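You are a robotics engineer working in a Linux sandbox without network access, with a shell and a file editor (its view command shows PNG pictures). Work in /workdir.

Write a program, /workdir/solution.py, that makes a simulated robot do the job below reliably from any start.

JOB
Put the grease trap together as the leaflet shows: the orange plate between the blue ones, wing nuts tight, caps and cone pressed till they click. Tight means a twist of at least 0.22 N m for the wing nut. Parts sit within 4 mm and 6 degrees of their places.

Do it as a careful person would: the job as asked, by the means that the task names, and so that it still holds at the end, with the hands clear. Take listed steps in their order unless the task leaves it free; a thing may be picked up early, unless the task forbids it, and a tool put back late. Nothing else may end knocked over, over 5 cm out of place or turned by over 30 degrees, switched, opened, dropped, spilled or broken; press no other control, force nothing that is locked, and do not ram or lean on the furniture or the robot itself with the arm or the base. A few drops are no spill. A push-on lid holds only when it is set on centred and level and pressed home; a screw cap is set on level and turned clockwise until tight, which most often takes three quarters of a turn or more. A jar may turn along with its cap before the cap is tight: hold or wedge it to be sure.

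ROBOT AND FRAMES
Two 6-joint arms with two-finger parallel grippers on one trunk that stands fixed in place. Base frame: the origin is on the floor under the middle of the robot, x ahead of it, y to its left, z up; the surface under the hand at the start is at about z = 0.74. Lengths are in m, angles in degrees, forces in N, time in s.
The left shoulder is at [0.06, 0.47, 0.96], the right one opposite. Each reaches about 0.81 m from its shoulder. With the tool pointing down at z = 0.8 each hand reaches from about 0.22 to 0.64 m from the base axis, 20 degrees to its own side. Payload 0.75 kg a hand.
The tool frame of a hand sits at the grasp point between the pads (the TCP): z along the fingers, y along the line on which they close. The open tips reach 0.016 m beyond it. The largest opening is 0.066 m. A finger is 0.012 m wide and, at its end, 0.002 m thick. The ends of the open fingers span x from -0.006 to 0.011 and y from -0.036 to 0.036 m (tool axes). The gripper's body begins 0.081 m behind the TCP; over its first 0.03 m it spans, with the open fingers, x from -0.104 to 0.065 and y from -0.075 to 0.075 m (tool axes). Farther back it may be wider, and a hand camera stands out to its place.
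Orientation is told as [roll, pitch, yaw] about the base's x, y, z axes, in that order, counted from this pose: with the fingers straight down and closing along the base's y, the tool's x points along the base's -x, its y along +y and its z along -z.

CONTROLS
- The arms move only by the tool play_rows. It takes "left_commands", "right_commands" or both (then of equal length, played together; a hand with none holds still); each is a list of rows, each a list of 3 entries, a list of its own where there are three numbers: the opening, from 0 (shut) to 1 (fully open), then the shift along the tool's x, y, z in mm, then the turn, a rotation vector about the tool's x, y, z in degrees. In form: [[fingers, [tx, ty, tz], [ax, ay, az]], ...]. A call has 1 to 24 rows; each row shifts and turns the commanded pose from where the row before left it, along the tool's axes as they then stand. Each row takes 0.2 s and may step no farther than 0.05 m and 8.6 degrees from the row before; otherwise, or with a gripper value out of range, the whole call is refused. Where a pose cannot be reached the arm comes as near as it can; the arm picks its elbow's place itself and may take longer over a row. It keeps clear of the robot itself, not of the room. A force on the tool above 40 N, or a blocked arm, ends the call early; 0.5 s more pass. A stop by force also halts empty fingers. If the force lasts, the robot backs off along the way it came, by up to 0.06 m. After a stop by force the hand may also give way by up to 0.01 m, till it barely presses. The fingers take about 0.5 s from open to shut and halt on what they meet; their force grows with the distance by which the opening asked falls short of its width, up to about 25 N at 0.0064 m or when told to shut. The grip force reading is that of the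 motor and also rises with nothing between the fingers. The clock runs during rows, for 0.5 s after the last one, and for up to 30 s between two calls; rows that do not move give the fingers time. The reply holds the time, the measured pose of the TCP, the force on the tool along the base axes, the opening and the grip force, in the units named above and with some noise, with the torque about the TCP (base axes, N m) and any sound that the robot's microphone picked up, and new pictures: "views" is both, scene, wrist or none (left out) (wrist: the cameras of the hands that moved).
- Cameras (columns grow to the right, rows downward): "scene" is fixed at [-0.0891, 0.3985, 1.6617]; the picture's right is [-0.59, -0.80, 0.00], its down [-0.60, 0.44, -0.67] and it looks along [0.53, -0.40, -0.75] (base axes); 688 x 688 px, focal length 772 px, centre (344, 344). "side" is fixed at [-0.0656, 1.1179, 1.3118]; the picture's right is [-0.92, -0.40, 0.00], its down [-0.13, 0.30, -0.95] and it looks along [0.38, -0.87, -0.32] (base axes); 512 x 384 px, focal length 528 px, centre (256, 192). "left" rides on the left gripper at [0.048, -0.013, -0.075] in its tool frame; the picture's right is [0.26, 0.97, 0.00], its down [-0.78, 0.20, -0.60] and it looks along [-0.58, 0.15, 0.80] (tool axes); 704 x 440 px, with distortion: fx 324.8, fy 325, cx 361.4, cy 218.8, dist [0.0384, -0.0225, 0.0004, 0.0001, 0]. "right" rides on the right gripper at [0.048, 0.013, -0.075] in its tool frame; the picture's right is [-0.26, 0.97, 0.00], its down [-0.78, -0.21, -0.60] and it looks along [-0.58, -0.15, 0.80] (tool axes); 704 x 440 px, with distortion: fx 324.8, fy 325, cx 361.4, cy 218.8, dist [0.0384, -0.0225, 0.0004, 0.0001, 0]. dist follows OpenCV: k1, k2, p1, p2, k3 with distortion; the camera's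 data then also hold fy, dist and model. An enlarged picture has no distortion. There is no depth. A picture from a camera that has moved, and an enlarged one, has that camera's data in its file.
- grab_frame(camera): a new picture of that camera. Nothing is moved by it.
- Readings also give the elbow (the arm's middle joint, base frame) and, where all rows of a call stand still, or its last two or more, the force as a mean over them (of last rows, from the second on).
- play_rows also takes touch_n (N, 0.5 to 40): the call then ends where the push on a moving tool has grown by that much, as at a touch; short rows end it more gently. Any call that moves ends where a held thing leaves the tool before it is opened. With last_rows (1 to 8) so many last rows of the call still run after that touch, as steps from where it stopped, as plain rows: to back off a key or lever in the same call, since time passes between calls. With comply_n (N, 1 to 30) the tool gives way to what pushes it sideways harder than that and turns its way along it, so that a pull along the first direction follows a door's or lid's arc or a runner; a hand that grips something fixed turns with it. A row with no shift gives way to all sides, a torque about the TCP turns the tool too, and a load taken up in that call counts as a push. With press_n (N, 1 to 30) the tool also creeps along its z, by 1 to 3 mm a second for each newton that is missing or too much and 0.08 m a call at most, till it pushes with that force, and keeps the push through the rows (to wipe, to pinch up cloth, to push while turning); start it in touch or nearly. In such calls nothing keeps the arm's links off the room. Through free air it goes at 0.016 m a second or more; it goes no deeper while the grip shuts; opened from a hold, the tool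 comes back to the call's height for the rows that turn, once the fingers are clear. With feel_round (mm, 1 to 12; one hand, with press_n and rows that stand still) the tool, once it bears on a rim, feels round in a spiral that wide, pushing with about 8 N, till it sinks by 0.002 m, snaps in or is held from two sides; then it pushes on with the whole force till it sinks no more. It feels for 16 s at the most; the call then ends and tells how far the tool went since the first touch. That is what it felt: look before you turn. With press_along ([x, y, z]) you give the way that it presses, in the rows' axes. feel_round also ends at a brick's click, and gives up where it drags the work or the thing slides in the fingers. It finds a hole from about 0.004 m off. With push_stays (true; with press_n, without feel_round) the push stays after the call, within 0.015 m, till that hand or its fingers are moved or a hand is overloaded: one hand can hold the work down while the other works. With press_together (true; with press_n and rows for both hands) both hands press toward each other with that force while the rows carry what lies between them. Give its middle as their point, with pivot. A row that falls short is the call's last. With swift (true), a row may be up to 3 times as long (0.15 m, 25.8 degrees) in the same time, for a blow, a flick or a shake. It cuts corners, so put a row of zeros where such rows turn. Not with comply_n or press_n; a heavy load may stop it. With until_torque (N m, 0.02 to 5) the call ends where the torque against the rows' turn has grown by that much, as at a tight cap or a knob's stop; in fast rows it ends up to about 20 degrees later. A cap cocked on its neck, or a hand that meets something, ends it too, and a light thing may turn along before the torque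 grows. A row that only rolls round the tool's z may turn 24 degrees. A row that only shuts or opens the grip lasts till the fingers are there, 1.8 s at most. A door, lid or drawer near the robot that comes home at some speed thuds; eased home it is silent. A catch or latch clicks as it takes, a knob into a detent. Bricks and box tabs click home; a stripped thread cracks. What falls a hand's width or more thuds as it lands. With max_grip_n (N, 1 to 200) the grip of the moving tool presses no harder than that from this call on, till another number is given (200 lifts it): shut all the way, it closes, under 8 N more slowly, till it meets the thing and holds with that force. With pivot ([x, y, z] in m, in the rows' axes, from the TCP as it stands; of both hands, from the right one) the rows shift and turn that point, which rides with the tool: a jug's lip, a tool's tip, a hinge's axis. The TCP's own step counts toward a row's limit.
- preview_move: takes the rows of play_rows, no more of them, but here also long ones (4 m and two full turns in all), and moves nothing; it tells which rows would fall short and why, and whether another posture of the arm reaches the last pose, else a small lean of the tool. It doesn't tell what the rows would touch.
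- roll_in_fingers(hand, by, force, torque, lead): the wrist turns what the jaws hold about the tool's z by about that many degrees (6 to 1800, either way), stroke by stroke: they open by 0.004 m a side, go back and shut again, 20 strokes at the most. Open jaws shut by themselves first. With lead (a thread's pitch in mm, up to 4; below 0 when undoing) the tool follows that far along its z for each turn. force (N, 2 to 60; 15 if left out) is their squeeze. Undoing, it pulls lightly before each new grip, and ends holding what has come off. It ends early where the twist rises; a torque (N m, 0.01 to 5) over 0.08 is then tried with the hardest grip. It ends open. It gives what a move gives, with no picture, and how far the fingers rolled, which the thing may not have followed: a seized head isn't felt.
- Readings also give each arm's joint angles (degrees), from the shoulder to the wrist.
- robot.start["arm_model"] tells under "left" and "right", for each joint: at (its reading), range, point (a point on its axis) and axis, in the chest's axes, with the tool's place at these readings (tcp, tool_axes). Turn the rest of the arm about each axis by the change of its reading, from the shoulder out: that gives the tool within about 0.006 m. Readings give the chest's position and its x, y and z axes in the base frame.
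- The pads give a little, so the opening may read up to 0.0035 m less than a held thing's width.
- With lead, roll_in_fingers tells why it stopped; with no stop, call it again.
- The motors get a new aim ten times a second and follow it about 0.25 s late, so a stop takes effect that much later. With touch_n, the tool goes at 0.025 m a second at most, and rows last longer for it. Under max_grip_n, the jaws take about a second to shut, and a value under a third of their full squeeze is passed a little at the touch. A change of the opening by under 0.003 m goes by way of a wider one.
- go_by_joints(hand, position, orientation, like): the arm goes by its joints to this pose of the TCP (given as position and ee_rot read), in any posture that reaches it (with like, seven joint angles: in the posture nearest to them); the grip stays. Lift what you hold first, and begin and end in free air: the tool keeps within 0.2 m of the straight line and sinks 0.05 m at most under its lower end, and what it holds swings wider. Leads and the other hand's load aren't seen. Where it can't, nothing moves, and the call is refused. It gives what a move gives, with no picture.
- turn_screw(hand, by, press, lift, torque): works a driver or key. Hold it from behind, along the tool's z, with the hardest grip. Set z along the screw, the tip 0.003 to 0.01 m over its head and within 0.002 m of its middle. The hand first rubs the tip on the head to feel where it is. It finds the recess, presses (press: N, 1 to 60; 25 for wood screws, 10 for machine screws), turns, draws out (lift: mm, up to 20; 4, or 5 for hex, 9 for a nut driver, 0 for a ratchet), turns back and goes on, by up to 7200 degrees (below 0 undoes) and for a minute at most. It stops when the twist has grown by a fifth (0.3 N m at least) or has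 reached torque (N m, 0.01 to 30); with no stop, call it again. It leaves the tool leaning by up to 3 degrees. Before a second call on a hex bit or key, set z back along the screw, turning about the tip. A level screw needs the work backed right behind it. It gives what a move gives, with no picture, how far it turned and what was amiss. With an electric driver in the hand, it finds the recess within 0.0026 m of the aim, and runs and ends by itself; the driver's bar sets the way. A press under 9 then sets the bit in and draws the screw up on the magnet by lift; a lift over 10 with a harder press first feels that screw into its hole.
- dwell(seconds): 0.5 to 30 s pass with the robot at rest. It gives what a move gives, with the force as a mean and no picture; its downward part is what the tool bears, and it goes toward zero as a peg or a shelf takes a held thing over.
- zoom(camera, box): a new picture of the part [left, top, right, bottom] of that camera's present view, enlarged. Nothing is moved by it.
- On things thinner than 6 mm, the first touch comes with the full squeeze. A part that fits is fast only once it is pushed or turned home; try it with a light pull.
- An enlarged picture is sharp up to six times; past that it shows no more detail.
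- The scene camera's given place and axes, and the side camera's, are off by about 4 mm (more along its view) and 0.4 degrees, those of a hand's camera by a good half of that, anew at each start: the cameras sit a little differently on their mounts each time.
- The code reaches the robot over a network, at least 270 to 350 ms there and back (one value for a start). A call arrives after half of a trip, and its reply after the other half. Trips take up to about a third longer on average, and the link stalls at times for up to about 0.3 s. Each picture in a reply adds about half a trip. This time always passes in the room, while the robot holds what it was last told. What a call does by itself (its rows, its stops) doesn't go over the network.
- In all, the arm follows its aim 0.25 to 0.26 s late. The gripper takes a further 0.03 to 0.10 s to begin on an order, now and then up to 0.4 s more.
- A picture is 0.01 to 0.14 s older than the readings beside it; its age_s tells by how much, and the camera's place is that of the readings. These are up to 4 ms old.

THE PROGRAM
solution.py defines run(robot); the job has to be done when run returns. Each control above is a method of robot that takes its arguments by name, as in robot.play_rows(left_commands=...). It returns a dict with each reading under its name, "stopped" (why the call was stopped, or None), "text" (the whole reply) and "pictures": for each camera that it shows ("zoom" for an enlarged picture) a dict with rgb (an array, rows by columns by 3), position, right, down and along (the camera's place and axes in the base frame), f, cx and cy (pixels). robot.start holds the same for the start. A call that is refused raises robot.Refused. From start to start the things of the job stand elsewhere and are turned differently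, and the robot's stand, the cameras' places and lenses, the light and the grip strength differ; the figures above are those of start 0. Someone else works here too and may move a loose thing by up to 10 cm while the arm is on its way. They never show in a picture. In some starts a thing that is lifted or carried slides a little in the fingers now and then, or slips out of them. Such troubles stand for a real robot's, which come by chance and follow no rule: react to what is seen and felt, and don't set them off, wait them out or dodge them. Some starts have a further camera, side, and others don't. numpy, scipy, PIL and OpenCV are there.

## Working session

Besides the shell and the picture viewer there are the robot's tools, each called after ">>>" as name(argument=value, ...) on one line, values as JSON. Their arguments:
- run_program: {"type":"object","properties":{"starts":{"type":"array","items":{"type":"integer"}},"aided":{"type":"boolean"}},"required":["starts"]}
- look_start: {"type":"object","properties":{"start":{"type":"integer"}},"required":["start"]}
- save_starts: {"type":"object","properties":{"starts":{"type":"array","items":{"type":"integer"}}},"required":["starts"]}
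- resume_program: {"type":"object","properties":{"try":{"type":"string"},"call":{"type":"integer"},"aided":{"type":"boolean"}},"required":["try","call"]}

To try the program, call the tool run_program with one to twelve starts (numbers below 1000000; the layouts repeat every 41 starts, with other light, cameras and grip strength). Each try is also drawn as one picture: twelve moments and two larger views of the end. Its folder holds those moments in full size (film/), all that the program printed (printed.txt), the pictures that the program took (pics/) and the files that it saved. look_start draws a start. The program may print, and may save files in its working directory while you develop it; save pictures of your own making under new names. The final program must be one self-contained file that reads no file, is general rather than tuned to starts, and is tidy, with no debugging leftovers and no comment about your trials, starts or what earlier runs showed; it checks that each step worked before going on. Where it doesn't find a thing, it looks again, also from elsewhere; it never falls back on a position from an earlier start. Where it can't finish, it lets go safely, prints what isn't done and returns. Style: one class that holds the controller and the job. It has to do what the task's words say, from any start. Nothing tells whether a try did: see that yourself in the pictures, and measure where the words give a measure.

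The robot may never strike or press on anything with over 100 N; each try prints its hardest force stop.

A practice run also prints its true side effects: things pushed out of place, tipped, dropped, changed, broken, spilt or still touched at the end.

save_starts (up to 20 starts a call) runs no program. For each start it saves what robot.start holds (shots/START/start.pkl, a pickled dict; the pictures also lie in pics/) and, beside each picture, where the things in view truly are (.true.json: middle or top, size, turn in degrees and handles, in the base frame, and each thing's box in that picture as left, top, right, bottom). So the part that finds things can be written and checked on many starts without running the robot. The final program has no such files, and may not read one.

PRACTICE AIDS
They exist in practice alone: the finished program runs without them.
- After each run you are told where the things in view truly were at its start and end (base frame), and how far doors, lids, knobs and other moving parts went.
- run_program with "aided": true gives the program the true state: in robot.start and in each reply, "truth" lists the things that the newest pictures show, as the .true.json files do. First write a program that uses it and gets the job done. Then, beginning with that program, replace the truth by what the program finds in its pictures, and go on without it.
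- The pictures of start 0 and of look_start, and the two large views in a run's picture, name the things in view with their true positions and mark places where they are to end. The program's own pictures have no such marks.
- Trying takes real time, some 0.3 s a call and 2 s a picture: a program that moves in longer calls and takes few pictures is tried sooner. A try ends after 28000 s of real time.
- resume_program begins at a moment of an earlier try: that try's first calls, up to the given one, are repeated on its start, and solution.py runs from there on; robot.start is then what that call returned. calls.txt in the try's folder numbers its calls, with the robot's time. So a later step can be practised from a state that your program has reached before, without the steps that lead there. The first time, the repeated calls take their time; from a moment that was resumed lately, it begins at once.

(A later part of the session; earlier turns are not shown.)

```bash
cd /workdir; cat src/l_job.py src/z_run.py
```

```text
    # ------------------------------------------------------------ the job

    def make_way(self):
        """Takes up one part that is in the tank's way or would end up out of reach, or else hauls the tank."""
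        layout = self.layout()
        self.way = self.way or plan_haul(without(layout, *self.seated), self.bench)
        if self.way is None:
            raise Setback("the tank can't be brought within reach")
        loose = [name for name in SEATS if not self.bodies[name].holder]
        blocking = [name for name in loose if gap_to({name: layout[name]}, self.way.swept, 0.016) < 0]
        later = without(layout, *blocking) | {"tank": self.way.way[-1]}
        moving = blocking + [name for name in loose if name not in blocking and not can_fit(later, name)]
        for name, anywhere in (*product(moving, [False]), *product(blocking, [True])):
            plan = plan_staging(layout, name, self.bench, without(later, *moving), [self.way.swept], anywhere)
            if plan:
                return self.take(plan)
        if blocking:
            raise Setback(f"there is no room for the {blocking[0]}")
        way, self.way = self.way, None
        if np.linalg.norm(difference(way.way[0], way.way[-1]) * [1, 1, 0, 0, 0, 0.15]) > 0.015:
            self.haul(way)
        self.hauled = True

    def take_next(self, name):
        """Takes up the part whose turn it is, to fit it or first to bring it within reach."""
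        layout = built_up_to(name, self.layout())
        plan = plan_fitting(layout, name) or plan_staging(layout, name, self.bench, without(layout, name), [])
        if plan is None:
            if name in self.fallen:
                self.mislay(name)
            raise Setback(f"the {name} can't be taken up")
        self.take(plan)

    def deliver(self, plan):
        if plan.name in self.clicked:
            self.leave_seated(plan)
        elif plan.place is None:
            self.set_down(plan)
        else:
            self.insert(plan)
            self.leave_seated(plan)

    def advance(self):
        """Does the next step."""
        name = next(name for name in SEATS if name not in self.seated)
        if self.bench is None:
            self.survey()
        elif self.plan:
            self.deliver(self.plan)
        elif self.lost:
            if self.lost & set(LANDMARKS):
                self.way = None
            if "tank" in self.lost and "lid" not in self.seated:
                self.hauled = False
            self.find_lost()
        elif not self.hauled:
            self.make_way()
        elif name in self.threaded:
            self.tighten(name)
        else:
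            self.take_next(name)

    def mislay(self, name):
        """Notes that a part has left its holder and may lie anywhere, in any way."""
        self.hand_over(name, None)
        self.lost.add(name)
        self.fallen[name], self.refuted = self.pose(name), []
        self.threaded.discard(name)

    def recover(self):
        """After a setback, finds out what the hands still hold and lifts the empty ones clear."""
        plan = self.plan
        for hand in HANDS:
            self.anchor(hand)
        if plan:
            self.call("dwell", seconds=0.5)
            if self.arms[plan.hand].opening < 0.002:
                self.mislay(plan.name)
                self.plan = None
            else:
                self.doubt(plan.name, self.slack_of(plan.name))
                plan.failures += 1
                if plan.failures == 2 or self.lost:
                    plan.goal, plan.place = plan.origin, None
        low = [hand for hand in HANDS if not self.held_by(hand) and self.tool(hand)[2, 3] < 0.93]
        for hand in low:
            self.drive({hand: [self.tool(hand)]}, free=False)
            self.set_opening(self.arms[hand].opening + 2 * GAP_TO_LEAVE, hand)
        for hand in low:
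            self.withdraw(hand, self.tool(hand)[2, 3])

    def work(self):
        """Goes on step by step; gives up where many steps and setbacks bring no further part into its place."""
        shaken, most, patience = False, 0, 2 * PATIENCE
        while most < len(SEATS) and patience > 0:
            try:
                if shaken:
                    self.recover()
                shaken, patience = False, patience - 1
                self.advance()
            except Setback as setback:
                print("Setback:", setback)
                shaken, patience = True, patience - setback.weight
            if len(self.seated) > most:
                most, patience = len(self.seated), PATIENCE

    def stand_clear(self):
        """Puts down what is still held and takes both hands away."""
        for _ in range(3):
            try:
                if len(self.seated) < len(SEATS):
                    self.recover()
                if self.plan:
                    self.plan.goal = self.plan.origin
                    self.set_down(self.plan)
                for hand in HANDS:
                    self.park(hand)
                return
            except Setback as setback:
                print("Setback:", setback)

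    def run(self):
        self.work()
        self.stand_clear()
        undone = [name for name in SEATS if name not in self.seated]
        print("Not done: " + ", ".join(undone) if undone else "The grease trap is put together.")
def run(robot):
    GreaseTrapJob(robot).run()
```

```bash
cd /workdir; cat src/f_plan.py
```

```text
# ---------------------------------------------------------------- grips and seats (mm)

PAD = np.array([0.0035, 0, 0.01])
TIPS = BLADE[4:]
GRIP_ERROR = spread([0.001, 0.0004, 0.001], [0.7, 2.0, 0.7])
SLIDE, MISFIT = spread([0.003, 0.0005, 0.003], [1, 6, 1]), spread([0.003, 0.003, 0.005], 3)
JOLT, NUDGE = spread([0.002, 0.002, 0], [0, 0, 1]), spread([0.005, 0.005, 0], [0, 0, 4])
SEAT_ERROR = spread([0.0006, 0.0015, 0.0004], [0.3, 0.8, 0.5])
SET_ERROR = spread([0.003, 0.003, 0.00015], [0.1, 0.1, 3])
STROKE_ERROR, HUB_SLIP = spread([0, 0, 0.0006], [0, 0, 2]), spread([0.001, 0.001, 0.002], [0, 0, 20])
GAP_TO_TAKE, GAP_TO_LEAVE, SHALLOW_DROP = 0.007, 0.004, 0.045
TILTS = (0, 10, 20, 28, 35, 42, 49, -10, -20, -28, -35)
ROUND, ALONG_X, ALONG_Y = range(0, 360, 15), (0, 180), (90, 270)
IN_END, OUT_END = -1, 1


def grip_at(tips, azimuth, tilt, back=0):
    """The tool's pose for pads that close on a part's upright axis, or `back` of it, with the tips that low."""
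    height = tips + 6.5 * math.cos(math.radians(tilt)) + 5.5 * abs(math.sin(math.radians(tilt)))
    return frame(rz(azimuth) @ [-back, 0, height] / 1000, attitude(azimuth, tilt)) @ frame(-PAD)


def grips(width, tips, azimuths, back=0, cost=0.0, alike=True, deep=0, span=0):
    """Families of grips, one for each tilt; the part's symmetry makes the members of a family alike.

    The fingers go on by `deep` along their own length, past something as wide as `span`.
    """
    return [Record(width=width / 1000, span=max(span, width) / 1000, cost=cost, shallow=False,
                   grips=[grip_at(tips, a, t, back * np.sign(t)) @ frame([0, 0, deep / 1000]) for a in group])
            for t in TILTS for group in ([azimuths] if alike else [[a] for a in azimuths])]


def pinches(width, height, azimuths, tilts, depth=8, span=0):
    """Families of grips for a part that lies, at this height of its axis and with the tips so deep beyond that."""
    def pinch(azimuth, tilt):
        back = 6.5 * abs(math.sin(math.radians(tilt))) + 5.5 * abs(math.cos(math.radians(tilt))) - depth
        return frame(rz(azimuth) @ [-back * np.sign(tilt), 0, height] / 1000, attitude(azimuth, tilt)) @ frame(-PAD)

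    return [Record(width=width / 1000, span=max(span, width) / 1000, cost=1.0, shallow=depth < 0,
                   grips=[pinch(a, sense * t) for a in azimuths]) for t in tilts for sense in (1, -1)]


def squared_up(place, grip):
    """A part's place in the hand once the pads have centred and turned it."""
    place = twist(np.r_[0, 0, 0, np.cross(place[:3, :3] @ grip[:3, 1], [0, 1, 0])], PAD) @ place
    return shifted(place, [0, -apply(place @ grip, PAD)[1], 0])


def kind(families, spare, rise, entry, gate, home=3, turns=(0,), press=(), clicks=False):
    """A part's grips, those for moving it only, the ways it may be stood and the forces (N) that feel it in.

    It is free `rise` over the bench and `entry` over its seat; `gate` over its seat it begins to engage,
    and under `home` it is in, but for the click if it has one.
    """
    return Record(families=families, spare=spare, turns=turns, press=press, clicks=clicks,
                  rise=rise / 1000, entry=entry / 1000, gate=gate / 1000, home=home / 1000)


def cap_kind(width, entry, gate):
    return kind(grips(width, 3.5, ROUND), pinches(width, 6, ROUND, (90, 132, 138)), 35, entry, gate, 4.5,
                press=(9, 15), clicks=True)


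PLATE = kind(grips(12, 88, ALONG_Y) + grips(12, 88, ALONG_Y, 11, 0.4) + grips(12, 94.5, ALONG_Y, 11, 1.0)
             + pinches(42, 96, ALONG_X, (54, 48, 42), -4),
             pinches(42, 96, ALONG_X, (90, 70), -4), 60, 122, 109.3, turns=())
WING_PINCHES = [family for turn in (-15, 0, 15)
                for family in pinches(41.6, 17, np.add(ALONG_Y, turn), (45, 90), 6.5, 46)]
KINDS = {"baffle": PLATE, "weir": PLATE, "cap": cap_kind(40.8, 50, 12), "vent": cap_kind(35.6, 28, 11.5),
         "basket": kind(grips(12.4, 45, ALONG_X) + grips(12.4, 53, ALONG_X, cost=0.7), [],
                        30, 87, 74.8, turns=range(0, 180, 30)),
         "pipe": kind(grips(35, 63, ROUND, deep=12, span=39.2) + grips(31, 74, ROUND, cost=3.0, span=36),
                      pinches(31, 50, ROUND, (45, 90)) + pinches(31, 16, ROUND, (135,)),
                      30, 122, 21.3, press=(9, 15)),
         "lid": kind(grips(16, 10, ALONG_X, alike=False), [], 30, 32, 18.8, turns=range(0, 360, 30)),
         "nut": kind(grips(19, 2.5, ALONG_X),
                     grips(41.6, 9, ALONG_Y, cost=1.5) + pinches(19, 1, ALONG_Y, (135, 150), 5) + WING_PINCHES,
                     35, 28, 14, 11.3, range(0, 180, 15), (5,)),
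         "cone": kind(grips(51, 31, ROUND, span=52), pinches(52, 46, ROUND, (80,)) + pinches(31.8, 11, ROUND, (128,)),
                      30, 30, 16, 4.5, press=(9, 15), clicks=True)}
NUT_GRIP = grip_at(4.5, 0, 0) @ frame([0.002, 0, 0])
NUT_OPENING, NUT_HOVER, NUT_PITCH, SNUG, TIGHT = 0.044, 0.04, 0.00125, 0.165, 0.5
PUSHES = (6, 10, 14, 18, 22, 26)


def seat(host, x, z, end, turns=(0,), tilt=55):
    """A part's place on its host, the end of the tank whose hand fits it, and how far that hand may lean."""
    return Record(host=host, end=end, tilt=tilt, places=[frame([x / 1000, 0, z / 1000], rz(turn)) for turn in turns])


SEATS = {"basket": seat("tank", INLET, LEDGE, IN_END),
         "baffle in": seat("tank", SLOTS["baffle in"], FLOOR, IN_END),
         "baffle out": seat("tank", SLOTS["baffle out"], FLOOR, IN_END),
         "weir": seat("tank", SLOTS["weir"], FLOOR, IN_END),
         "pipe": seat("tank", SOCKET, FLOOR, OUT_END),
         "cap": seat("pipe", 0, 73, OUT_END),
         "lid": seat("tank", 0, RIM, OUT_END),
         "nut in": seat("tank", -STUD, RIM + LID, IN_END, range(0, 180, 15), tilt=5),
         "nut out": seat("tank", STUD, RIM + LID, OUT_END, range(0, 180, 15), tilt=5),
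         "cone": seat("lid", INLET, LID, OUT_END),
         "vent": seat("lid", SOCKET, LID, OUT_END)}


def kind_of(name):
    return KINDS[sort_of(name)]


def hand_at(end, tank):
    return "left" if tank[1, 0] * end > 0 else "right"


def seats_of(name, layout):
    return [layout[SEATS[name].host] @ place for place in SEATS[name].places]


def built_up_to(name, layout):
    """The layout with all that precedes this part exactly in its seat; what is there already keeps its heading."""
    layout = dict(layout)
    for earlier in list(SEATS)[:list(SEATS).index(name)]:
        place = seats_of(earlier, layout)[0]
        offset = inv(place) @ layout.get(earlier, place)
        layout[earlier] = place @ frame(axes=rz(heading(offset))) if distance(offset, UPRIGHT) < 0.01 else place
    return layout


def without(layout, *names):
    return {name: pose for name, pose in layout.items() if name not in names}


# ---------------------------------------------------------------- room for the arms

FAR, STAND_FRONT, STAND_TOP, OVER_ALL = 0.03, 0.175, 0.85, 0.99
SURE_COST, MOST_COST = 8.0, 11.0


@lru_cache(None)
def hand_cloud(hand, millimetres):
    """Points on a hand with this opening, and the margin that each is to keep."""
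    pieces = finger_pieces(millimetres / 1000) + body_pieces(hand)
    points = np.vstack([surface(piece, ConvexHull(piece).simplices, 0.005 if k < 2 else 0.012)
                        for k, piece in enumerate(pieces)])
    return points, np.clip(0.0027 - 0.04 * points[:, 2], 0.002, 0.008)


def gap_to(layout, points, margins, gap=FAR):
    """By how much points clear the things, beyond their margins."""
    margins = np.broadcast_to(margins, len(points))
    low, high = points.min(0) - FAR, points.max(0) + FAR
    for name, pose in layout.items():
        shape = shape_of(name)
        if np.linalg.norm(pose[:3, 3] - np.clip(pose[:3, 3], low, high)) > math.hypot(shape.radius, shape.high[2]):
            continue
        local = apply(inv(pose), points)
        near = np.flatnonzero(np.abs(local - np.clip(local, shape.low, shape.high)).max(1) - margins < gap)
        if len(near):
            gap = min(gap, np.min(shape.tree.query(local[near], distance_upper_bound=FAR)[0] - margins[near]))
    return gap


def clearance(layout, hand, tool, opening, load=()):
    """The gap that a hand, its forearm and the points that it carries leave to the bench, stand and things."""
    points, margins = hand_cloud(hand, round(opening * 1000))
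    points, margins = apply(tool, np.vstack([points, *load])), np.r_[margins, [0.002] * sum(map(len, load))]
    gap = min(FAR, np.min(points[:, 2] - BENCH - margins) + 0.008,
              np.min(np.maximum(points[:, 0] - STAND_FRONT, points[:, 2] - STAND_TOP) - margins))
    if np.min(points[:, 2] - BENCH - margins) < -0.0005:
        return -FAR
    arm = chain(hand, joints_for(hand, tool))
    forearm = np.linspace(arm.points[2], arm.points[4], 16) - [0, 0, 0.04]
    return gap_to(layout, forearm, 0.0, gap_to(layout, points, margins, gap))


def strain(hand, tool):
    """How awkward a pose is for the arm; infinite where it can't take it."""
    reach = np.linalg.norm(wrist_of(hand, tool))
    if reach > REACH or tool[2, 2] > -0.55:
        return math.inf
    q = joints_for(hand, tool)
    slack = travel_left(q)
    if slack < 0:
        return math.inf
    return ((max(reach - 0.55, 0) / 0.04) ** 2 + (max(15 - slack, 0) / 15) ** 2 + (q[3] / 70) ** 2
            + 0.3 * (q[5] / 100) ** 2 + (max(35 - q[4], 0) / 20) ** 2 + 3 * (1 + tool[2, 2]))


def crowding(gap):
    return 1.5 * max(1 - gap / 0.008, 0) ** 2 if gap > 0 else math.inf


def wide_for(width):
    return min(width + 2 * GAP_TO_TAKE, WIDEST)


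def best_grip(layout, hand, poses, grips, opening, rise, limit):
    """The best way to have a part at one of these poses in one of these grips, if it costs under the limit."""
    best, options = None, []
    for pose in poses:
        for grip in grips:
            tool = pose @ grip
            cost = strain(hand, lifted(tool, rise))
            if cost < limit:
                options.append(Record(cost=max(cost, strain(hand, tool)), tool=tool, grip=grip))
    for option in sorted(options, key=lambda o: o.cost):
        if option.cost >= limit:
            break
        cost = option.cost + crowding(clearance(layout, hand, option.tool, opening))
        if cost < limit and all(clearance(layout, hand, drawn_in(hand, lifted(option.tool, up)), opening) > 0
                                for up in (0.036, 0.018, 0.055, 0.075, 0.009, 0.027)):
            best, limit, option.cost = option, cost, cost
    return best


def plan_transfer(layout, name, hand, goals, seated=False, enough=0.5):
    """One grip in which the hand can both take the part and set it down at one of the goals, or None.

    The search ends at a plan that costs less than `enough`.
    """
    part, rest, best, limit = kind_of(name), without(layout, name), None, MOST_COST
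    for family in part.families if seated else part.families + part.spare:
        if best and best.cost < enough:
            break
        if seated and -family.grips[0][2, 2] < math.cos(math.radians(SEATS[name].tilt)):
            continue
        if family.shallow and lean_of(layout[name]) < 30:
            continue
        wide = wide_for(family.span)
        take = best_grip(rest, hand, [layout[name]], family.grips, wide, part.rise, limit - family.cost)
        drop = SHALLOW_DROP if seated and family.shallow else 0.0
        put = take and best_grip(rest, hand, [lifted(goal, drop) for goal in goals], family.grips,
                                 family.span + 2 * GAP_TO_LEAVE, part.entry - drop if seated else part.rise,
                                 limit - family.cost - take.cost)
        if put and clearance({name: layout[name]}, hand, take.tool, wide) > 0:
            limit = family.cost + take.cost + put.cost
            best = Record(name=name, hand=hand, grip=take.grip, family=family, cost=limit, failures=0, drop=drop,
                          origin=layout[name], goal=lifted(put.tool @ inv(take.grip), -drop), place=None)
    return best


def hands_for(name, tank):
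    """Both hands, first the one that is meant to fit the part."""
    hand = hand_at(SEATS[name].end, tank)
    return hand, OTHER[hand]


def plan_fitting(layout, name, enough=0.5):
    """The way to fit a part from where it lies; the other hand comes in where the first one has to strain."""
    best = None
    for hand in hands_for(name, layout["tank"]):
        if best is None or best.cost > max(enough, SURE_COST / 2):
            plan = plan_transfer(layout, name, hand, seats_of(name, layout), True, enough)
            best = plan if plan and (best is None or plan.cost < best.cost - 1) else best
    if best:
        best.place = inv(layout[SEATS[name].host]) @ best.goal
    return best


def can_fit(layout, name):
    """Whether the part can be fitted from where it lies, once its turn has come."""
    plan = plan_fitting(built_up_to(name, layout), name, SURE_COST)
    return plan is not None and plan.cost < SURE_COST


def can_take(layout, name, hand):
    return plan_transfer(layout, name, hand, [lifted(layout[name], 0.001)], enough=MOST_COST) is not None


def stretch(hand, A, B):
    """Poses from A to B by the joints, with the tool's lean going evenly from the one to the other."""
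    qa, qb, poses = joints_for(hand, A), joints_for(hand, B), []
    count = int(max(distance(A, B) / 0.02, np.abs(qb - qa).max() / 4, abs(qb[0] - qa[0]) / 2.5)) + 1
    for share in np.arange(1, count + 1) / count:
        arm = chain(hand, qa + share * (qb - qa))
        up = arm.tool[:3, :3] @ (A[2, :3] + share * (B[2, :3] - A[2, :3]))
        poses.append(twist(np.r_[0, 0, 0, np.cross(up / np.linalg.norm(up), [0, 0, 1])], arm.points[4]) @ arm.tool)
    q = np.array([qa] + [joints_for(hand, pose) for pose in poses])
    if np.abs(np.diff(q, axis=0)).max() > 9 or min(map(travel_left, q[1:-1]), default=0) < -2:
        return [chain(hand, qa + (qb - qa) * (k + 1) / count).tool for k in range(count)]
    return poses


def ascent(hand, pose, gap_at):
    """Poses that rise from this one as far as the arm can, edging away from what comes near."""
    poses = [pose]
    while poses[-1][2, 3] < 1.14:
        steps = [drawn_in(hand, shifted(poses[-1], [*aside, 0.015]), REACH)
                 for aside in product((0, -0.006, 0.006), repeat=2)]
        step = steps[0] if gap_at(steps[0]) > min(gap_at(poses[-1]) + 0.002, 0.018) else max(steps, key=gap_at)
        if travel_left(joints_for(hand, step)) < -3:
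            break
        poses.append(step)
    return poses


def inset(area, spots):
    """How far spots lie inside an area."""
    return np.minimum(spots[..., :2] - area[0], area[1] - spots[..., :2]).min(-1)


def plan_route(layout, hand, start, goal, opening, load, lowest, bench):
    """Legs of poses that lead from start to goal, as low as leaves room and with a load over the bench, or None."""
    def gap_at(pose):
        return clearance(layout, hand, pose, opening, load)

    def roomy(pose, room):
        if load and room:
            if inset(bench, pose[:3, 3]) < min(4 * room, *(inset(bench, end[:3, 3]) - 0.01 for end, _ in ends)):
                return False
        return gap_at(pose) >= min(room, *(gap - 0.003 + 0.15 * distance(pose, end) for end, gap in ends))

    ends = [(pose, gap_at(pose)) for pose in (start, goal)]
    ascents = [ascent(hand, pose, gap_at) for pose in (start, goal)]
    for room, reaches in ((0.018, (1, 0.54, 0.49, 0.44) if load else (1, 0.5)), (0.008, (1, 0.42)), (0, (1,))):
        for height, reach in product(np.arange(max(min(start[2, 3], goal[2, 3]), lowest), 1.16, 0.03), reaches):
            up, down = ([poses[0]] + [pose for pose in poses[1:] if pose[2, 3] < height + 0.005] for poses in ascents)
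            stops = [up[-1], drawn_in(hand, up[-1], reach), drawn_in(hand, down[-1], reach), down[-1]]
            across = [[A, *stretch(hand, A, B)] for A, B in zip(stops, stops[1:]) if not np.allclose(A, B)]
            legs = [up, *across, down[::-1]]
            poses = [pose for leg in legs for pose in leg[1:]]
            if all(travel_left(joints_for(hand, pose)) > -5 for pose in stops[1:3]) and \
                    all(roomy(pose, room) for pose in poses[::3] + poses[1::3] + poses[2::3]):
                return [leg for leg in legs if len(leg) > 1]
    return None


def out_of_view(hand, view):
    """A pose high at the arm's own side in which it hides least of the bench."""
    bench = np.mgrid[0.3:0.75:0.02, -0.7:0.6:0.02, 0.77:0.8].reshape(3, -1).T
    column, row = np.rint(project(view, bench)).astype(int).T
    shown = (column >= 0) & (row >= 0) & (column < view.size[0]) & (row < view.size[1])
    weight = np.exp(-0.5 * (bench[shown, 1] / 0.35) ** 2)

    def hidden(tool):
        trial = Record(**vars(view) | {"blind": np.zeros_like(view.blind)})
        blot(trial, [apply(tool, piece) for piece in finger_pieces(WIDEST) + body_pieces(hand)]
             + link_pieces(chain(hand, joints_for(hand, tool))), 3)
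        return trial.blind[row[shown], column[shown]] @ weight + 3 * abs(joints_for(hand, tool)[0]) / 90

    poses = [frame(SHOULDER[hand] + rz(turn) @ [reach, 0, up], attitude(turn))
             for turn in SIDE[hand] * np.arange(20, 131, 15) for reach in (0.2, 0.27, 0.34) for up in (0.0, 0.06)]
    return min((pose for pose in poses if abs(pose[1, 3]) < 0.75 and strain(hand, pose) < 3), key=hidden)


# ---------------------------------------------------------------- bringing the work within reach

STATION, WALL = np.array([0.385, 0.02]), 0.0026
RACKED, NUTS = ("baffle in", "baffle out", "weir"), ("nut in", "nut out")


def plan_hold(layout, hand, way):
    """A pinch on the tank's near wall that the hand can keep all along the way, on its own half."""
    end, near = SIDE[hand] * np.sign(way[0][1, 0]), -np.sign(way[0][0, 1])
    holds = [shifted(grip_at(103, azimuth, tilt), [end * x, near * 0.0736, 0])
             for x in (0.08, 0.088, 0.096) for azimuth in ALONG_X for tilt in (*TILTS, 54)]
    options = [(max(strain(hand, lifted(pose @ grip, 0.025)) for pose in way[::len(way) - 1]), grip) for grip in holds
               if np.min(apply(grip, hand_cloud(hand, 17)[0])[:, 0] * end) > 0.012]
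    best, limit = None, 8.0
    for cost, grip in sorted(options, key=lambda o: o[0]):
        if cost < limit:
            cost += crowding(min(clearance(layout | {"tank": pose}, hand, pose @ grip, wide_for(WALL)) for pose in way))
        if cost < limit:
            best, limit = grip, cost
    return best


def tank_way(start, station, lag):
    """Evenly spaced poses from start to station; the greater the lag, the later the tank goes sideways."""
    shares = np.linspace(0, 1, 60)
    poses = [shifted(blend(start, station, s), [0, (s ** lag - s) * (station[1, 3] - start[1, 3]), 0]) for s in shares]
    run = np.cumsum([0] + [distance(A, B) + 1e-6 for A, B in zip(poses, poses[1:])])
    return [poses[k] for k in np.searchsorted(run, np.linspace(0, run[-1], 9))]


def plan_haul(layout, bench):
    """A way for the tank to where both arms can do their share, the pinches for it and the room that it takes."""
    start, tank = layout["tank"], SHAPES["tank"].cloud
    fixed = {name: pose for name, pose in layout.items() if name in ("rack", "lid", *RACKED)}
    for room, edge in ((0.014, 0.08), (0.008, 0.065), (0.0, 0.05)):
        spots = area_grid(np.array([[max(bench[0, 0] + edge, 0.29), -0.085], [0.47, 0.12]]), 0.015)
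        for at in sorted(spots, key=lambda at: np.linalg.norm((at[:2] - STATION) * [1, 1.5])):
            station = frame(at, rz(90 * np.sign(start[1, 0])))
            if gap_to(fixed, apply(station, tank), room) < 0:
                continue
            if not all(can_fit(fixed | {"tank": station}, name) for name in RACKED if name in fixed):
                continue
            for way in (tank_way(start, station, lag) for lag in (1, 2, 4, 10, 0.4)):
                swept = np.vstack([apply(pose, tank) for pose in way[2:]])
                holds = gap_to(fixed, swept, room) >= 0 and {hand: plan_hold(fixed, hand, way[::2]) for hand in HANDS}
                if holds and all(hold is not None for hold in holds.values()):
                    hands = [apply(pose @ holds[hand], hand_cloud(hand, 17)[0][::3]) for hand in HANDS for pose in way]
                    shade = apply(station, tank * [1, 1, 0] + [0, 0, 0.015])
                    return Record(way=way, holds=holds, swept=np.vstack([swept, shade, *hands]))
    return None


def free_spots(layout, name, bench, keep_off, wish, rest=UPRIGHT):
    """Lists of poses on the bench that leave a part room, spot by spot, the most wished for first."""
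    cloud, turns = apply(rest, shape_of(name).cloud), kind_of(name).turns if rest is UPRIGHT else range(0, 360, 30)
    if not turns:
        return
    points = np.vstack([apply(pose, shape_of(other).cloud) for other, pose in without(layout, name).items()] + keep_off)
    taken = cKDTree(points[points[:, 2] < BENCH + 0.125, :2])
    spots = area_grid(bench, 0.02)[:, :2]
    spots = spots[taken.query(spots)[0] > 0.04]
    outline = np.vstack([cloud[ConvexHull(cloud[:, :2]).vertices[::2]], cloud[::len(cloud) // 25 + 1]])
    room = np.zeros((len(spots), len(turns)))
    for k, turn in enumerate(turns):
        covered = spots[:, None] + (outline @ rz(turn).T)[:, :2]
        inside = ((covered > bench[0] + 0.02) & (covered < bench[1] - 0.02)).all((1, 2))
        room[inside, k] = np.minimum(taken.query(covered[inside], distance_upper_bound=0.09)[0].min(1), 0.09)
    cost = wish(spots) + 2 * (1 - room.max(1) / 0.09) ** 2 + 2 * np.maximum(1 - inset(bench, spots) / 0.12, 0) ** 2
    chosen = []
    for k in np.argsort(cost):
        if room[k].max() > 0.025 and all(np.linalg.norm(spots[k] - at) > 0.035 for at in chosen):
            chosen.append(spots[k])
            yield [frame([*spots[k], BENCH], rz(turn)) @ rest for turn, own in zip(turns, room[k])
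                   if own > max(0.025, room[k].max() - 0.02)]


def handy_for(hand, *poses):
    """A wish for spots within easy reach of a hand and near to these poses."""
    def wish(spots):
        reach = np.linalg.norm(spots - SHOULDER[hand][:2], axis=1)
        way = sum(np.linalg.norm(spots - pose[:2, 3], axis=1) for pose in poses)
        return (np.maximum(np.abs(reach - 0.42) - 0.09, 0) / 0.06) ** 2 + 2 * way

    return wish


def between_hands(spots):
    return 15 * np.max([np.linalg.norm(spots - SHOULDER[hand][:2], axis=1) for hand in HANDS], 0)


def plan_staging(layout, name, bench, later, keep_off, anywhere=False):
    """The next move that brings a part to a spot from which it can be fitted in the `later` layout.

    Failing that, it goes to where the other hand can take it over; one that lies is laid so that it can be
    righted. One that may go `anywhere` is at least got out of the way.
    """
    hands = hands_for(name, later["tank"])
    movers = [hand for hand in hands if can_take(layout, name, hand)]
    both = layout | {"tank later": later["tank"]}
    handy = {hand: handy_for(hand, layout[name], later["tank"]) for hand in hands}

    def moves(mover, wish, things=both, keep_off=keep_off):
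        spots = islice(free_spots(things, name, bench, keep_off, wish), 12)
        return filter(None, (plan_transfer(layout, name, mover, goals) for goals in spots))

    def serves(plan):
        after = later | {name: plan.goal}
        near = [n for n in SEATS
                if n in after and distance(after[n], plan.goal) < 0.2 and after[n][2, 3] < BENCH + 0.01]
        return all(can_fit(after, n) or (n != name and not can_fit(later, n)) for n in near)

    def can_right(hand, goal):
        stands = [frame([*goal[:2, 3], BENCH], rz(turn)) for turn in kind_of(name).turns]
        if not stands:
            return can_fit(later | {name: goal}, name)
        return plan_transfer(layout | {name: goal}, name, hand, stands, enough=MOST_COST) is not None

    def options():
        for hand, mover in product(hands, movers):
            yield from filter(serves, moves(mover, handy[hand]))
        if movers == [hands[1]]:
            yield from (plan for plan in moves(hands[1], between_hands, layout, [])
                        if can_take(layout | {name: plan.goal}, name, hands[0]))
        for hand, wish in (*handy.items(), (hands[0], between_hands)) if lean_of(layout[name]) > 30 else ():
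            spots = islice(free_spots(both, name, bench, keep_off, wish, tumbled(name)[0]), 8)
            for goals, mover in product(spots, movers):
                plans = filter(None, (plan_transfer(layout, name, mover, [goal], enough=3) for goal in goals))
                yield from (plan for plan in sorted(plans, key=lambda plan: plan.cost) if can_right(hand, plan.goal))
        for hand, mover in product(hands, movers) if anywhere else ():
            yield from (plan for plan in moves(mover, handy[hand])
                        if can_take(later | {name: plan.goal}, name, mover))

    return next(options(), None)
```

```bash
cd /workdir; cat src/i_find.py src/j_handle.py
```

```text
    # ------------------------------------------------------------ finding things

    def viewpoints(self):
        """Names one camera after another, once it is ready to show the bench."""
        for hand in HANDS:
            self.park(hand)
        yield from sorted(self.lenses.keys() - set(HANDS))
        for hand in HANDS[::-1]:
            for pose in LOOKOUTS[hand]:
                self.travel(hand, pose)
                yield hand
            self.park(hand)

    def figures(self, name):
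        """A thing's shape with what rides on it, or may ride on it."""
        loads = [{n: body.place for n, body in self.bodies.items() if body.holder == name}]
        if name == "rack" and self.bench is None:
            loads = [dict(zip(np.array(RACKED)[order], RACK_SLOTS)) for order in ([0, 1, 2], [0, 2, 1])]
        for riders in loads:
            shape = joined((shape_of(name), UPRIGHT), *[(shape_of(n), place) for n, place in riders.items()])
            yield Record(shape=shape, riders=riders)

    def stand(self, name, pose, root):
        """Enters a thing as standing level on the bench near this pose."""
        self.add(name, frame([*pose[:2, 3], BENCH], rz(heading(pose))), root)

    def confirm(self, view, camera, name, figure, guess):
        """Enters a thing near a guess if an enlarged picture bears that out."""
        shape, others = figure.shape, [(shape_of(n), pose) for n, pose in self.layout().items()]
        gain = self.gain(camera + " camera", guess[:3, 3])
        root = np.linalg.cholesky(gain @ self.cov @ gain.T + FIND_ERROR ** 2)
        rough = fit([view], shape, guess, root, others, rounds=2)
        if rough.match < 0.33:
            return False
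        close = self.picture(camera, box_round(shape, rough.pose))
        ways = (0, 180) if name in ("tank", "lid") else (0,)
        best = max((fit([close], shape, frame(guess[:3, 3], rz(way) @ guess[:3, :3]), root, others) for way in ways),
                   key=lambda found: found.match)
        if best.match < 0.5 or best.count < 40:
            return False
        self.stand(name, best.pose, FIND_ERROR)
        for rider, place in figure.riders.items():
            self.add(rider, place, SEAT_ERROR, name)
        self.lost -= {name, *figure.riders}
        for own in (name, *figure.riders):
            self.measure(close, camera, own)
        return True

    def spot(self, view, camera, name):
        """Searches a picture for a lost thing, first round its last place."""
        view = Record(**vars(view) | {"pose": self.pose(camera + " camera"), "blind": view.blind.copy()})
        blot(view, [apply(pose, shape_of(n).points) for n, pose in self.layout().items()], 1)
        last = self.pose(name)[:2, 3]
        for area in ([last + [[-0.13], [0.13]]] if self.bench is not None else []) + [WORK_AREA]:
            guesses = [(guess.score, guess.pose, figure) for figure in self.figures(name)
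                       for guess in search(view, figure.shape, PERIODS.get(sort_of(name), 0), area, UPRIGHT)]
            for _, pose, figure in sorted(guesses, key=lambda g: -g[0])[:3]:
                if self.confirm(view, camera, name, figure, pose):
                    return True
        return False

    def landings(self, view, name, area):
        """Poses in which a fallen part may have come to rest: straight under where it fell, or tumbled."""
        shape, last, tank = shape_of(name), self.fallen[name], self.corners_of("tank")[:, :2]
        depth = apply(last, shape.points)[:, 2].min() - BENCH
        poses = [lifted(last, -down) for down in np.linspace(depth, 0, int(abs(depth) / 0.014) + 2)]
        rests = [(UPRIGHT, PERIODS.get(sort_of(name), 0))] + [(rest, 360) for rest in tumbled(name)]
        floors = [(area, 0)]
        if "lid" in self.seated or shape.radius > 0.06:
            floors.append((np.array([tank.min(0), tank.max(0)]), (RIM + LID * ("lid" in self.seated)) / 1000))
        return poses + [guess.pose for within, height in floors for rest, period in rests
                        for guess in search(view, shape, period, within, lifted(rest, height), 2)]

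    def hunt(self, camera, name):
        """Searches new pictures for a part that may lie anyhow, first near to where it fell."""
        shape, layout = shape_of(name), self.layout()
        others = [(shape_of(n), pose) for n, pose in layout.items()]

        def fitted(view, guess, rounds):
            pivot = apply(guess, shape.middle)
            gain = self.gain(camera + " camera", pivot)
            root = np.linalg.cholesky(gain @ self.cov @ gain.T + FALL_ERROR ** 2)
            found = fit([view], shape, guess, root, others, pivot, rounds)
            refuted = any(np.all(np.abs(difference(found.pose, pose)) < [0.012] * 3 + [0.3, 0.3, 4])
                          for pose in self.refuted)
            found.merit = found.match * min(found.count / 100, 3) ** 0.15 * (not refuted)
            return found

        self.fallen.setdefault(name, self.pose(name))
        whole = self.bench + [[0, 0], [0.15, 0]]
        for area in (np.clip(self.fallen[name][:2, 3] + [[-0.15], [0.15]], *whole), whole):
            view = self.picture(camera, corners(*area.T * 1000, (BENCH * 1000, BENCH * 1000 + 130)))
            blot(view, [apply(pose, own.points) for own, pose in others if own.paints[0] == shape.paints[0]], 1)
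            tables, best = paint_tables(view, shape.paints[:1]), None
            rough = [fitted(view, guess, 2) for guess in self.landings(view, name, area)]
            for found in rough:
                found.colour = likeness(view, tables, shape, found.pose, others)
            for guess in sorted(rough, key=lambda found: -found.merit * found.colour)[:4]:
                if guess.match > 0.33 and guess.colour > 0.35:
                    if best is None or distance(best.pose, guess.pose) > shape.radius:
                        close = self.picture(camera, box_round(shape, guess.pose, 0.02))
                    found = fitted(close, guess.pose, 3)
                    found.merit, found.view = found.merit * guess.colour, close
                    best = found if best is None or found.merit > best.merit else best
            if best and best.match > 0.5 and best.merit > 0:
                self.add(name, best.pose, carried(inv(frame(axes=best.pose[:3, :3])), np.zeros(3)) @ FALL_ERROR)
                self.lost.remove(name)
                self.measure(best.view, camera, name)
                self.ground(name)
                return

    def ground(self, name):
        """Tells the filter that a fallen part touches the bench, unless another thing may be holding it up."""
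        cloud = apply(self.pose(name), shape_of(name).cloud)
        low = cloud[cloud[:, 2].argmin()]
        drop = np.array([0, 0, BENCH - low[2]])
        if drop[2] > 0 or (drop[2] > -0.025 and gap_to(without(self.layout(), name), cloud + drop, 0.002) > 0):
            gain, information = self.gain(name, low), np.diag([0, 0, 1, 0, 0, 0]) / 0.0005 ** 2
            prior = gain @ self.cov @ gain.T + SIGHT_ERROR ** 2
            step = np.linalg.solve(np.linalg.inv(prior) + information, information[:, :3] @ drop)
            self.learn(gain, prior, Record(step=step, information=information))

    def examine(self, name):
        """Takes a close look at a fallen part, which tells how it lies or that it isn't there."""
        middle = apply(self.pose(name), shape_of(name).middle)
        hand = min(HANDS, key=lambda hand: np.linalg.norm(middle - SHOULDER[hand]))
        self.clear_for(hand)
        pose = lookout_for(hand, middle)
        while clearance(self.layout(), hand, pose, WIDEST) < 0.02 and pose[2, 3] < 1.05:
            pose = drawn_in(hand, lifted(pose, 0.02), 0.58)
        self.travel(hand, pose)
        self.doubt(name, MISFIT)
        self.ground(name)
        found = self.look(hand, name)[name]
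        if found.count > 60 and not found.good:
            self.refuted.append(self.pose(name))
            self.lost.add(name)
            raise Setback(f"that wasn't the {name}")
        self.ground(name)
        if lean_of(self.pose(name)) < 7 and abs(self.pose(name)[2, 3] - BENCH) < 0.003:
            self.stand(name, self.pose(name), SET_ERROR)

    def find_lost(self):
        """Looks for all that is lost, from one viewpoint after another."""
        sought = sorted(self.lost)
        for camera in self.viewpoints():
            view = self.picture(camera)
            self.take_bearings(view, camera, LANDMARKS)
            for name in THINGS:
                if name in self.lost and name not in self.fallen and not self.bodies[name].holder:
                    self.spot(view, camera, name)
                if name in self.lost and name in SEATS and self.bench is not None:
                    self.hunt(camera, name)
            if not self.lost:
                break
        else:
            raise Setback("these can't be found: " + ", ".join(sorted(self.lost)))
        for name in sought:
            if name in self.fallen:
                self.examine(name)

    def find_bench(self):
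        """The bench up to the tank's back; a hand looks on where the scene camera's view ends."""
        for hand in HANDS:
            self.park(hand)
        view = self.picture("scene")
        things = [apply(pose, shape_of(name).points) for name, pose in self.layout().items()]
        feet = np.vstack([points[points[:, 2] < BENCH + 0.003, :2] for points in things])
        area = np.array([feet.min(0), [self.corners_of("tank", 0)[:, 0].max(), feet[:, 1].max()]])
        bench = area.copy()
        bench[0, 0] = bench_edge(view, things, area, 0, -1)[0]
        for hand, side in SIDE.items():
            edge, ends = bench_edge(view, things, area, 1, side)
            if not ends:
                self.clear_for(hand)
                self.travel(hand, LOOKOUTS[hand][1])
                edge = side * max(side * edge, side * bench_edge(self.picture(hand), things, area, 1, side)[0] - 0.015)
            bench[int(side > 0), 1] = edge
        return bench

    def survey(self):
        """Finds the things and the bench's edges, and allots the nuts to the studs."""
        for hand in HANDS:
            self.picture(hand)
        self.find_lost()
        near = SHOULDER[hand_at(IN_END, self.pose("tank"))]
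        if np.subtract(*[np.linalg.norm(self.pose(nut)[:3, 3] - near) for nut in NUTS]) > 0:
            self.bodies["nut in"], self.bodies["nut out"] = self.bodies["nut out"], self.bodies["nut in"]
        self.bench = self.find_bench()
    # ------------------------------------------------------------ handling parts

    def park(self, hand):
        """Takes an empty hand out of the way and out of the scene camera's view of the bench."""
        arm = self.arms[hand]
        if not arm.parked:
            arm.grip = 1.0
            self.travel(hand, out_of_view(hand, self.lenses["scene"]))
            arm.parked = True

    def calibrate(self, hand):
        """Learns a hand's errors by a look at the things from a safe height, from more places if one tells little."""
        for lookout in LOOKOUTS[hand]:
            self.travel(hand, lookout)
            fits = self.look(hand, marks=THINGS).values()
            if sum(found.count for found in fits if found.good and found.match > 0.6) > 400:
                break
        self.arms[hand].calibrated = True

    def clear_for(self, hand):
        """Gets a hand ready for work, with the other one parked."""
        self.park(OTHER[hand])
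        if not self.arms[hand].calibrated:
            self.calibrate(hand)

    def take(self, plan):
        """Goes for a part; a grip in which the hand runs into something is less favoured from then on."""
        try:
            self.pick_up(plan)
        except Bump:
            plan.family.cost += 1.5
            raise

    def pick_up(self, plan):
        """Picks a part up in the planned grip, unless it turns out to have fallen into its seat."""
        name, hand, part = plan.name, plan.hand, kind_of(plan.name)
        self.clear_for(hand)
        expected = self.pose(name)
        clear = self.top_of(name) - apply(expected @ plan.grip, TIPS)[:, 2].min() + 0.007
        self.arms[hand].grip = 1.0
        self.travel(hand, drawn_in(hand, lifted(expected @ plan.grip, clear + 0.028), REACH))
        self.check(hand, name)
        if self.fallen.pop(name, None) is not None and plan.place is not None and not part.clicks and self.sits(name):
            return self.note_seated(name)
        goal, others = self.pose(name) @ plan.grip, without(self.layout(), name)
        if clearance(others, hand, lifted(goal, 0.002), wide_for(plan.family.span)) < -0.002:
            raise Setback(f"there is no room for the fingers round the {name}")
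        self.arms[hand].grip = wide_for(plan.family.span) / WIDEST
        self.settle(hand, lifted(goal, clear), 0.002)
        self.settle(hand, goal, 0.0012)
        if plan.family.shallow:
            self.lower(hand, goal, 0.0055, 0.0015)
        self.set_opening(0, hand)
        if not plan.family.width - 0.005 < self.arms[hand].opening < plan.family.span + 0.004:
            plan.family.cost += 1.0
            raise Setback(f"the fingers missed the {name}")
        stand = self.bodies[name].holder
        self.hand_over(name, hand)
        self.plan = plan
        if stand:
            self.doubt(stand, JOLT)
        self.bodies[name].place = squared_up(self.bodies[name].place, plan.grip)
        self.doubt(name, carried(inv(self.bodies[name].place) @ frame(PAD), np.zeros(3)) @ GRIP_ERROR)
        rise, cloud = part.rise, apply(self.pose(name), shape_of(name).cloud)
        while rise < part.entry and gap_to(others, cloud + [0, 0, rise], 0.004) < 0:
            rise += 0.01
        self.glide(hand, lifted(self.tool(hand), rise), 0.012, rest=2)
        self.look(hand, name)

    def lower(self, hand, goal, depth, step=0.003):
        """Lowers a hand along the upright through a pose, to that depth under it at most, till it bears.

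        Returns how high over the pose it came to rest.
        """
        height = aim = self.tool(hand)[2, 3] - goal[2, 3]
        while aim > -depth:
            before, aim = height, max(aim - step, -depth)
            self.drive({hand: [lifted(goal, aim)]}, free=False)
            height = self.tool(hand)[2, 3] - goal[2, 3]
            if height > aim + 0.008 or (before - height < 0.5 * step and self.arms[hand].load[2] > 6.5):
                break
        return height

    def press(self, hand, force):
        """Presses straight down, feeling round for the way in."""
        arm = self.arms[hand]
        below = chain(hand, self.readings_for(hand, lifted(self.tool(hand), -0.02))).tool
        way = (inv(arm.read) @ below)[:3, 3]
        self.call("play_rows", **{hand + "_commands": [[arm.grip, [0, 0, 0], [0, 0, 0]]] * 4}, press_n=force,
                  feel_round=4, press_along=(way / np.linalg.norm(way)).tolist())
        arm.adrift = True

    def withdraw(self, hand, top):
        """Lifts open fingers straight up till they are clear of that height."""
        tool = self.tool(hand)
        clear = max(top - apply(tool, TIPS)[:, 2].min() + 0.008, 0.002)
        while clear < 0.06 and clearance(self.layout(), hand, lifted(tool, clear), WIDEST) < 0:
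            clear += 0.004
        self.glide(hand, lifted(tool, clear), 0.008)
        self.arms[hand].grip = 1.0
        self.glide(hand, drawn_in(hand, lifted(tool, clear + 0.025), REACH), rest=2)

    def let_go(self, plan):
        """Eases off, opens the fingers and lifts them clear of the part."""
        name, hand = plan.name, plan.hand
        if not self.arms[hand].adrift:
            self.drive({hand: [self.tool(hand)]}, free=False)
        self.hand_over(name, None)
        self.plan = None
        self.set_opening(plan.family.span + 2 * GAP_TO_LEAVE, hand)
        self.anchor(hand)
        self.withdraw(hand, self.top_of(name))

    def set_down(self, plan):
        """Puts the held part on the planned spot; one that isn't stood on the bench is then looked for anew."""
        name, hand = plan.name, plan.hand
        self.travel(hand, lifted(plan.goal @ inv(self.bodies[name].place), kind_of(name).rise))
        self.look(hand, name)
        goal = plan.goal @ inv(self.bodies[name].place)
        self.settle(hand, lifted(goal, kind_of(name).rise - 0.008), 0.002, self.bodies[name].place[:3, 3])
        self.glide(hand, lifted(goal, 0.004))
        self.lower(hand, goal, 0.009)
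        self.let_go(plan)
        if lean_of(plan.goal) < 3 and plan.goal[2, 3] < BENCH + 0.003:
            self.stand(name, self.pose(name), SET_ERROR)
            self.look(hand, name)
        else:
            self.mislay(name)

    def pull(self, holds, start, goal):
        """Takes the pinched tank a step on; a nearly stretched arm goes slowly and may need fresh starts."""
        for _ in range(6):
            stretched = max(np.linalg.norm(wrist_of(hand, self.tool(hand))) for hand in HANDS) > 0.575
            shares = eased(10) if stretched else np.arange(1, 5) / 4
            try:
                self.drive({hand: [blend(start, goal, s) @ holds[hand] for s in shares] for hand in HANDS}, free=False)
                return
            except Setback:
                if min(arm.opening for arm in self.arms.values()) < WALL / 2:
                    raise
                for hand in HANDS:
                    self.anchor(hand)
            finally:
                start = level_pose(*zip(*[(self.tool(hand)[:3, 3], holds[hand][:3, 3]) for hand in HANDS]))
                self.stand("tank", start, spread([0.004, 0.004, 0.00015], [0.05, 0.05, 2]))
        raise Setback("the tank doesn't follow")

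    def haul(self, plan):
        """Draws the tank along its way with both hands, its near edge lifted so that it can't tip."""
        for hand in HANDS:
            if not self.arms[hand].calibrated:
                self.clear_for(hand)
        for hand, hold in plan.holds.items():
            self.arms[hand].grip = 1.0
            self.travel(hand, drawn_in(hand, lifted(self.pose("tank") @ hold, 0.05), REACH))
            self.check(hand, "tank")
            self.arms[hand].grip = wide_for(WALL) / WIDEST
            self.settle(hand, lifted(self.pose("tank") @ hold, 0.022), 0.002)
            self.settle(hand, self.pose("tank") @ hold, 0.0012)
        self.set_opening(0, *HANDS)
        self.lost.add("tank")
        here, holds = self.pose("tank"), {hand: inv(self.pose("tank")) @ self.tool(hand) for hand in HANDS}
        lag, most = np.zeros(6), np.repeat([0.03, 0.15], 3)
        for goal in [here, *plan.way[1:], *plan.way[-1:] * 2]:
            before, here = here, lifted(twist(lag, goal[:3, 3]) @ goal, 0.014)
            self.pull(holds, before, here)
            lag = np.clip(lag + 0.6 * difference(goal, self.pose("tank")), -most, most)
        self.pull(holds, here, self.pose("tank"))
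        self.drive({hand: [self.tool(hand)] for hand in HANDS}, free=False)
        self.set_opening(wide_for(WALL), *HANDS)
        self.lost.remove("tank")
        for hand in HANDS:
            self.glide(hand, lifted(self.tool(hand), 0.045), 0.008)
            self.set_opening(WIDEST, hand)
            self.check(hand, "tank")
```

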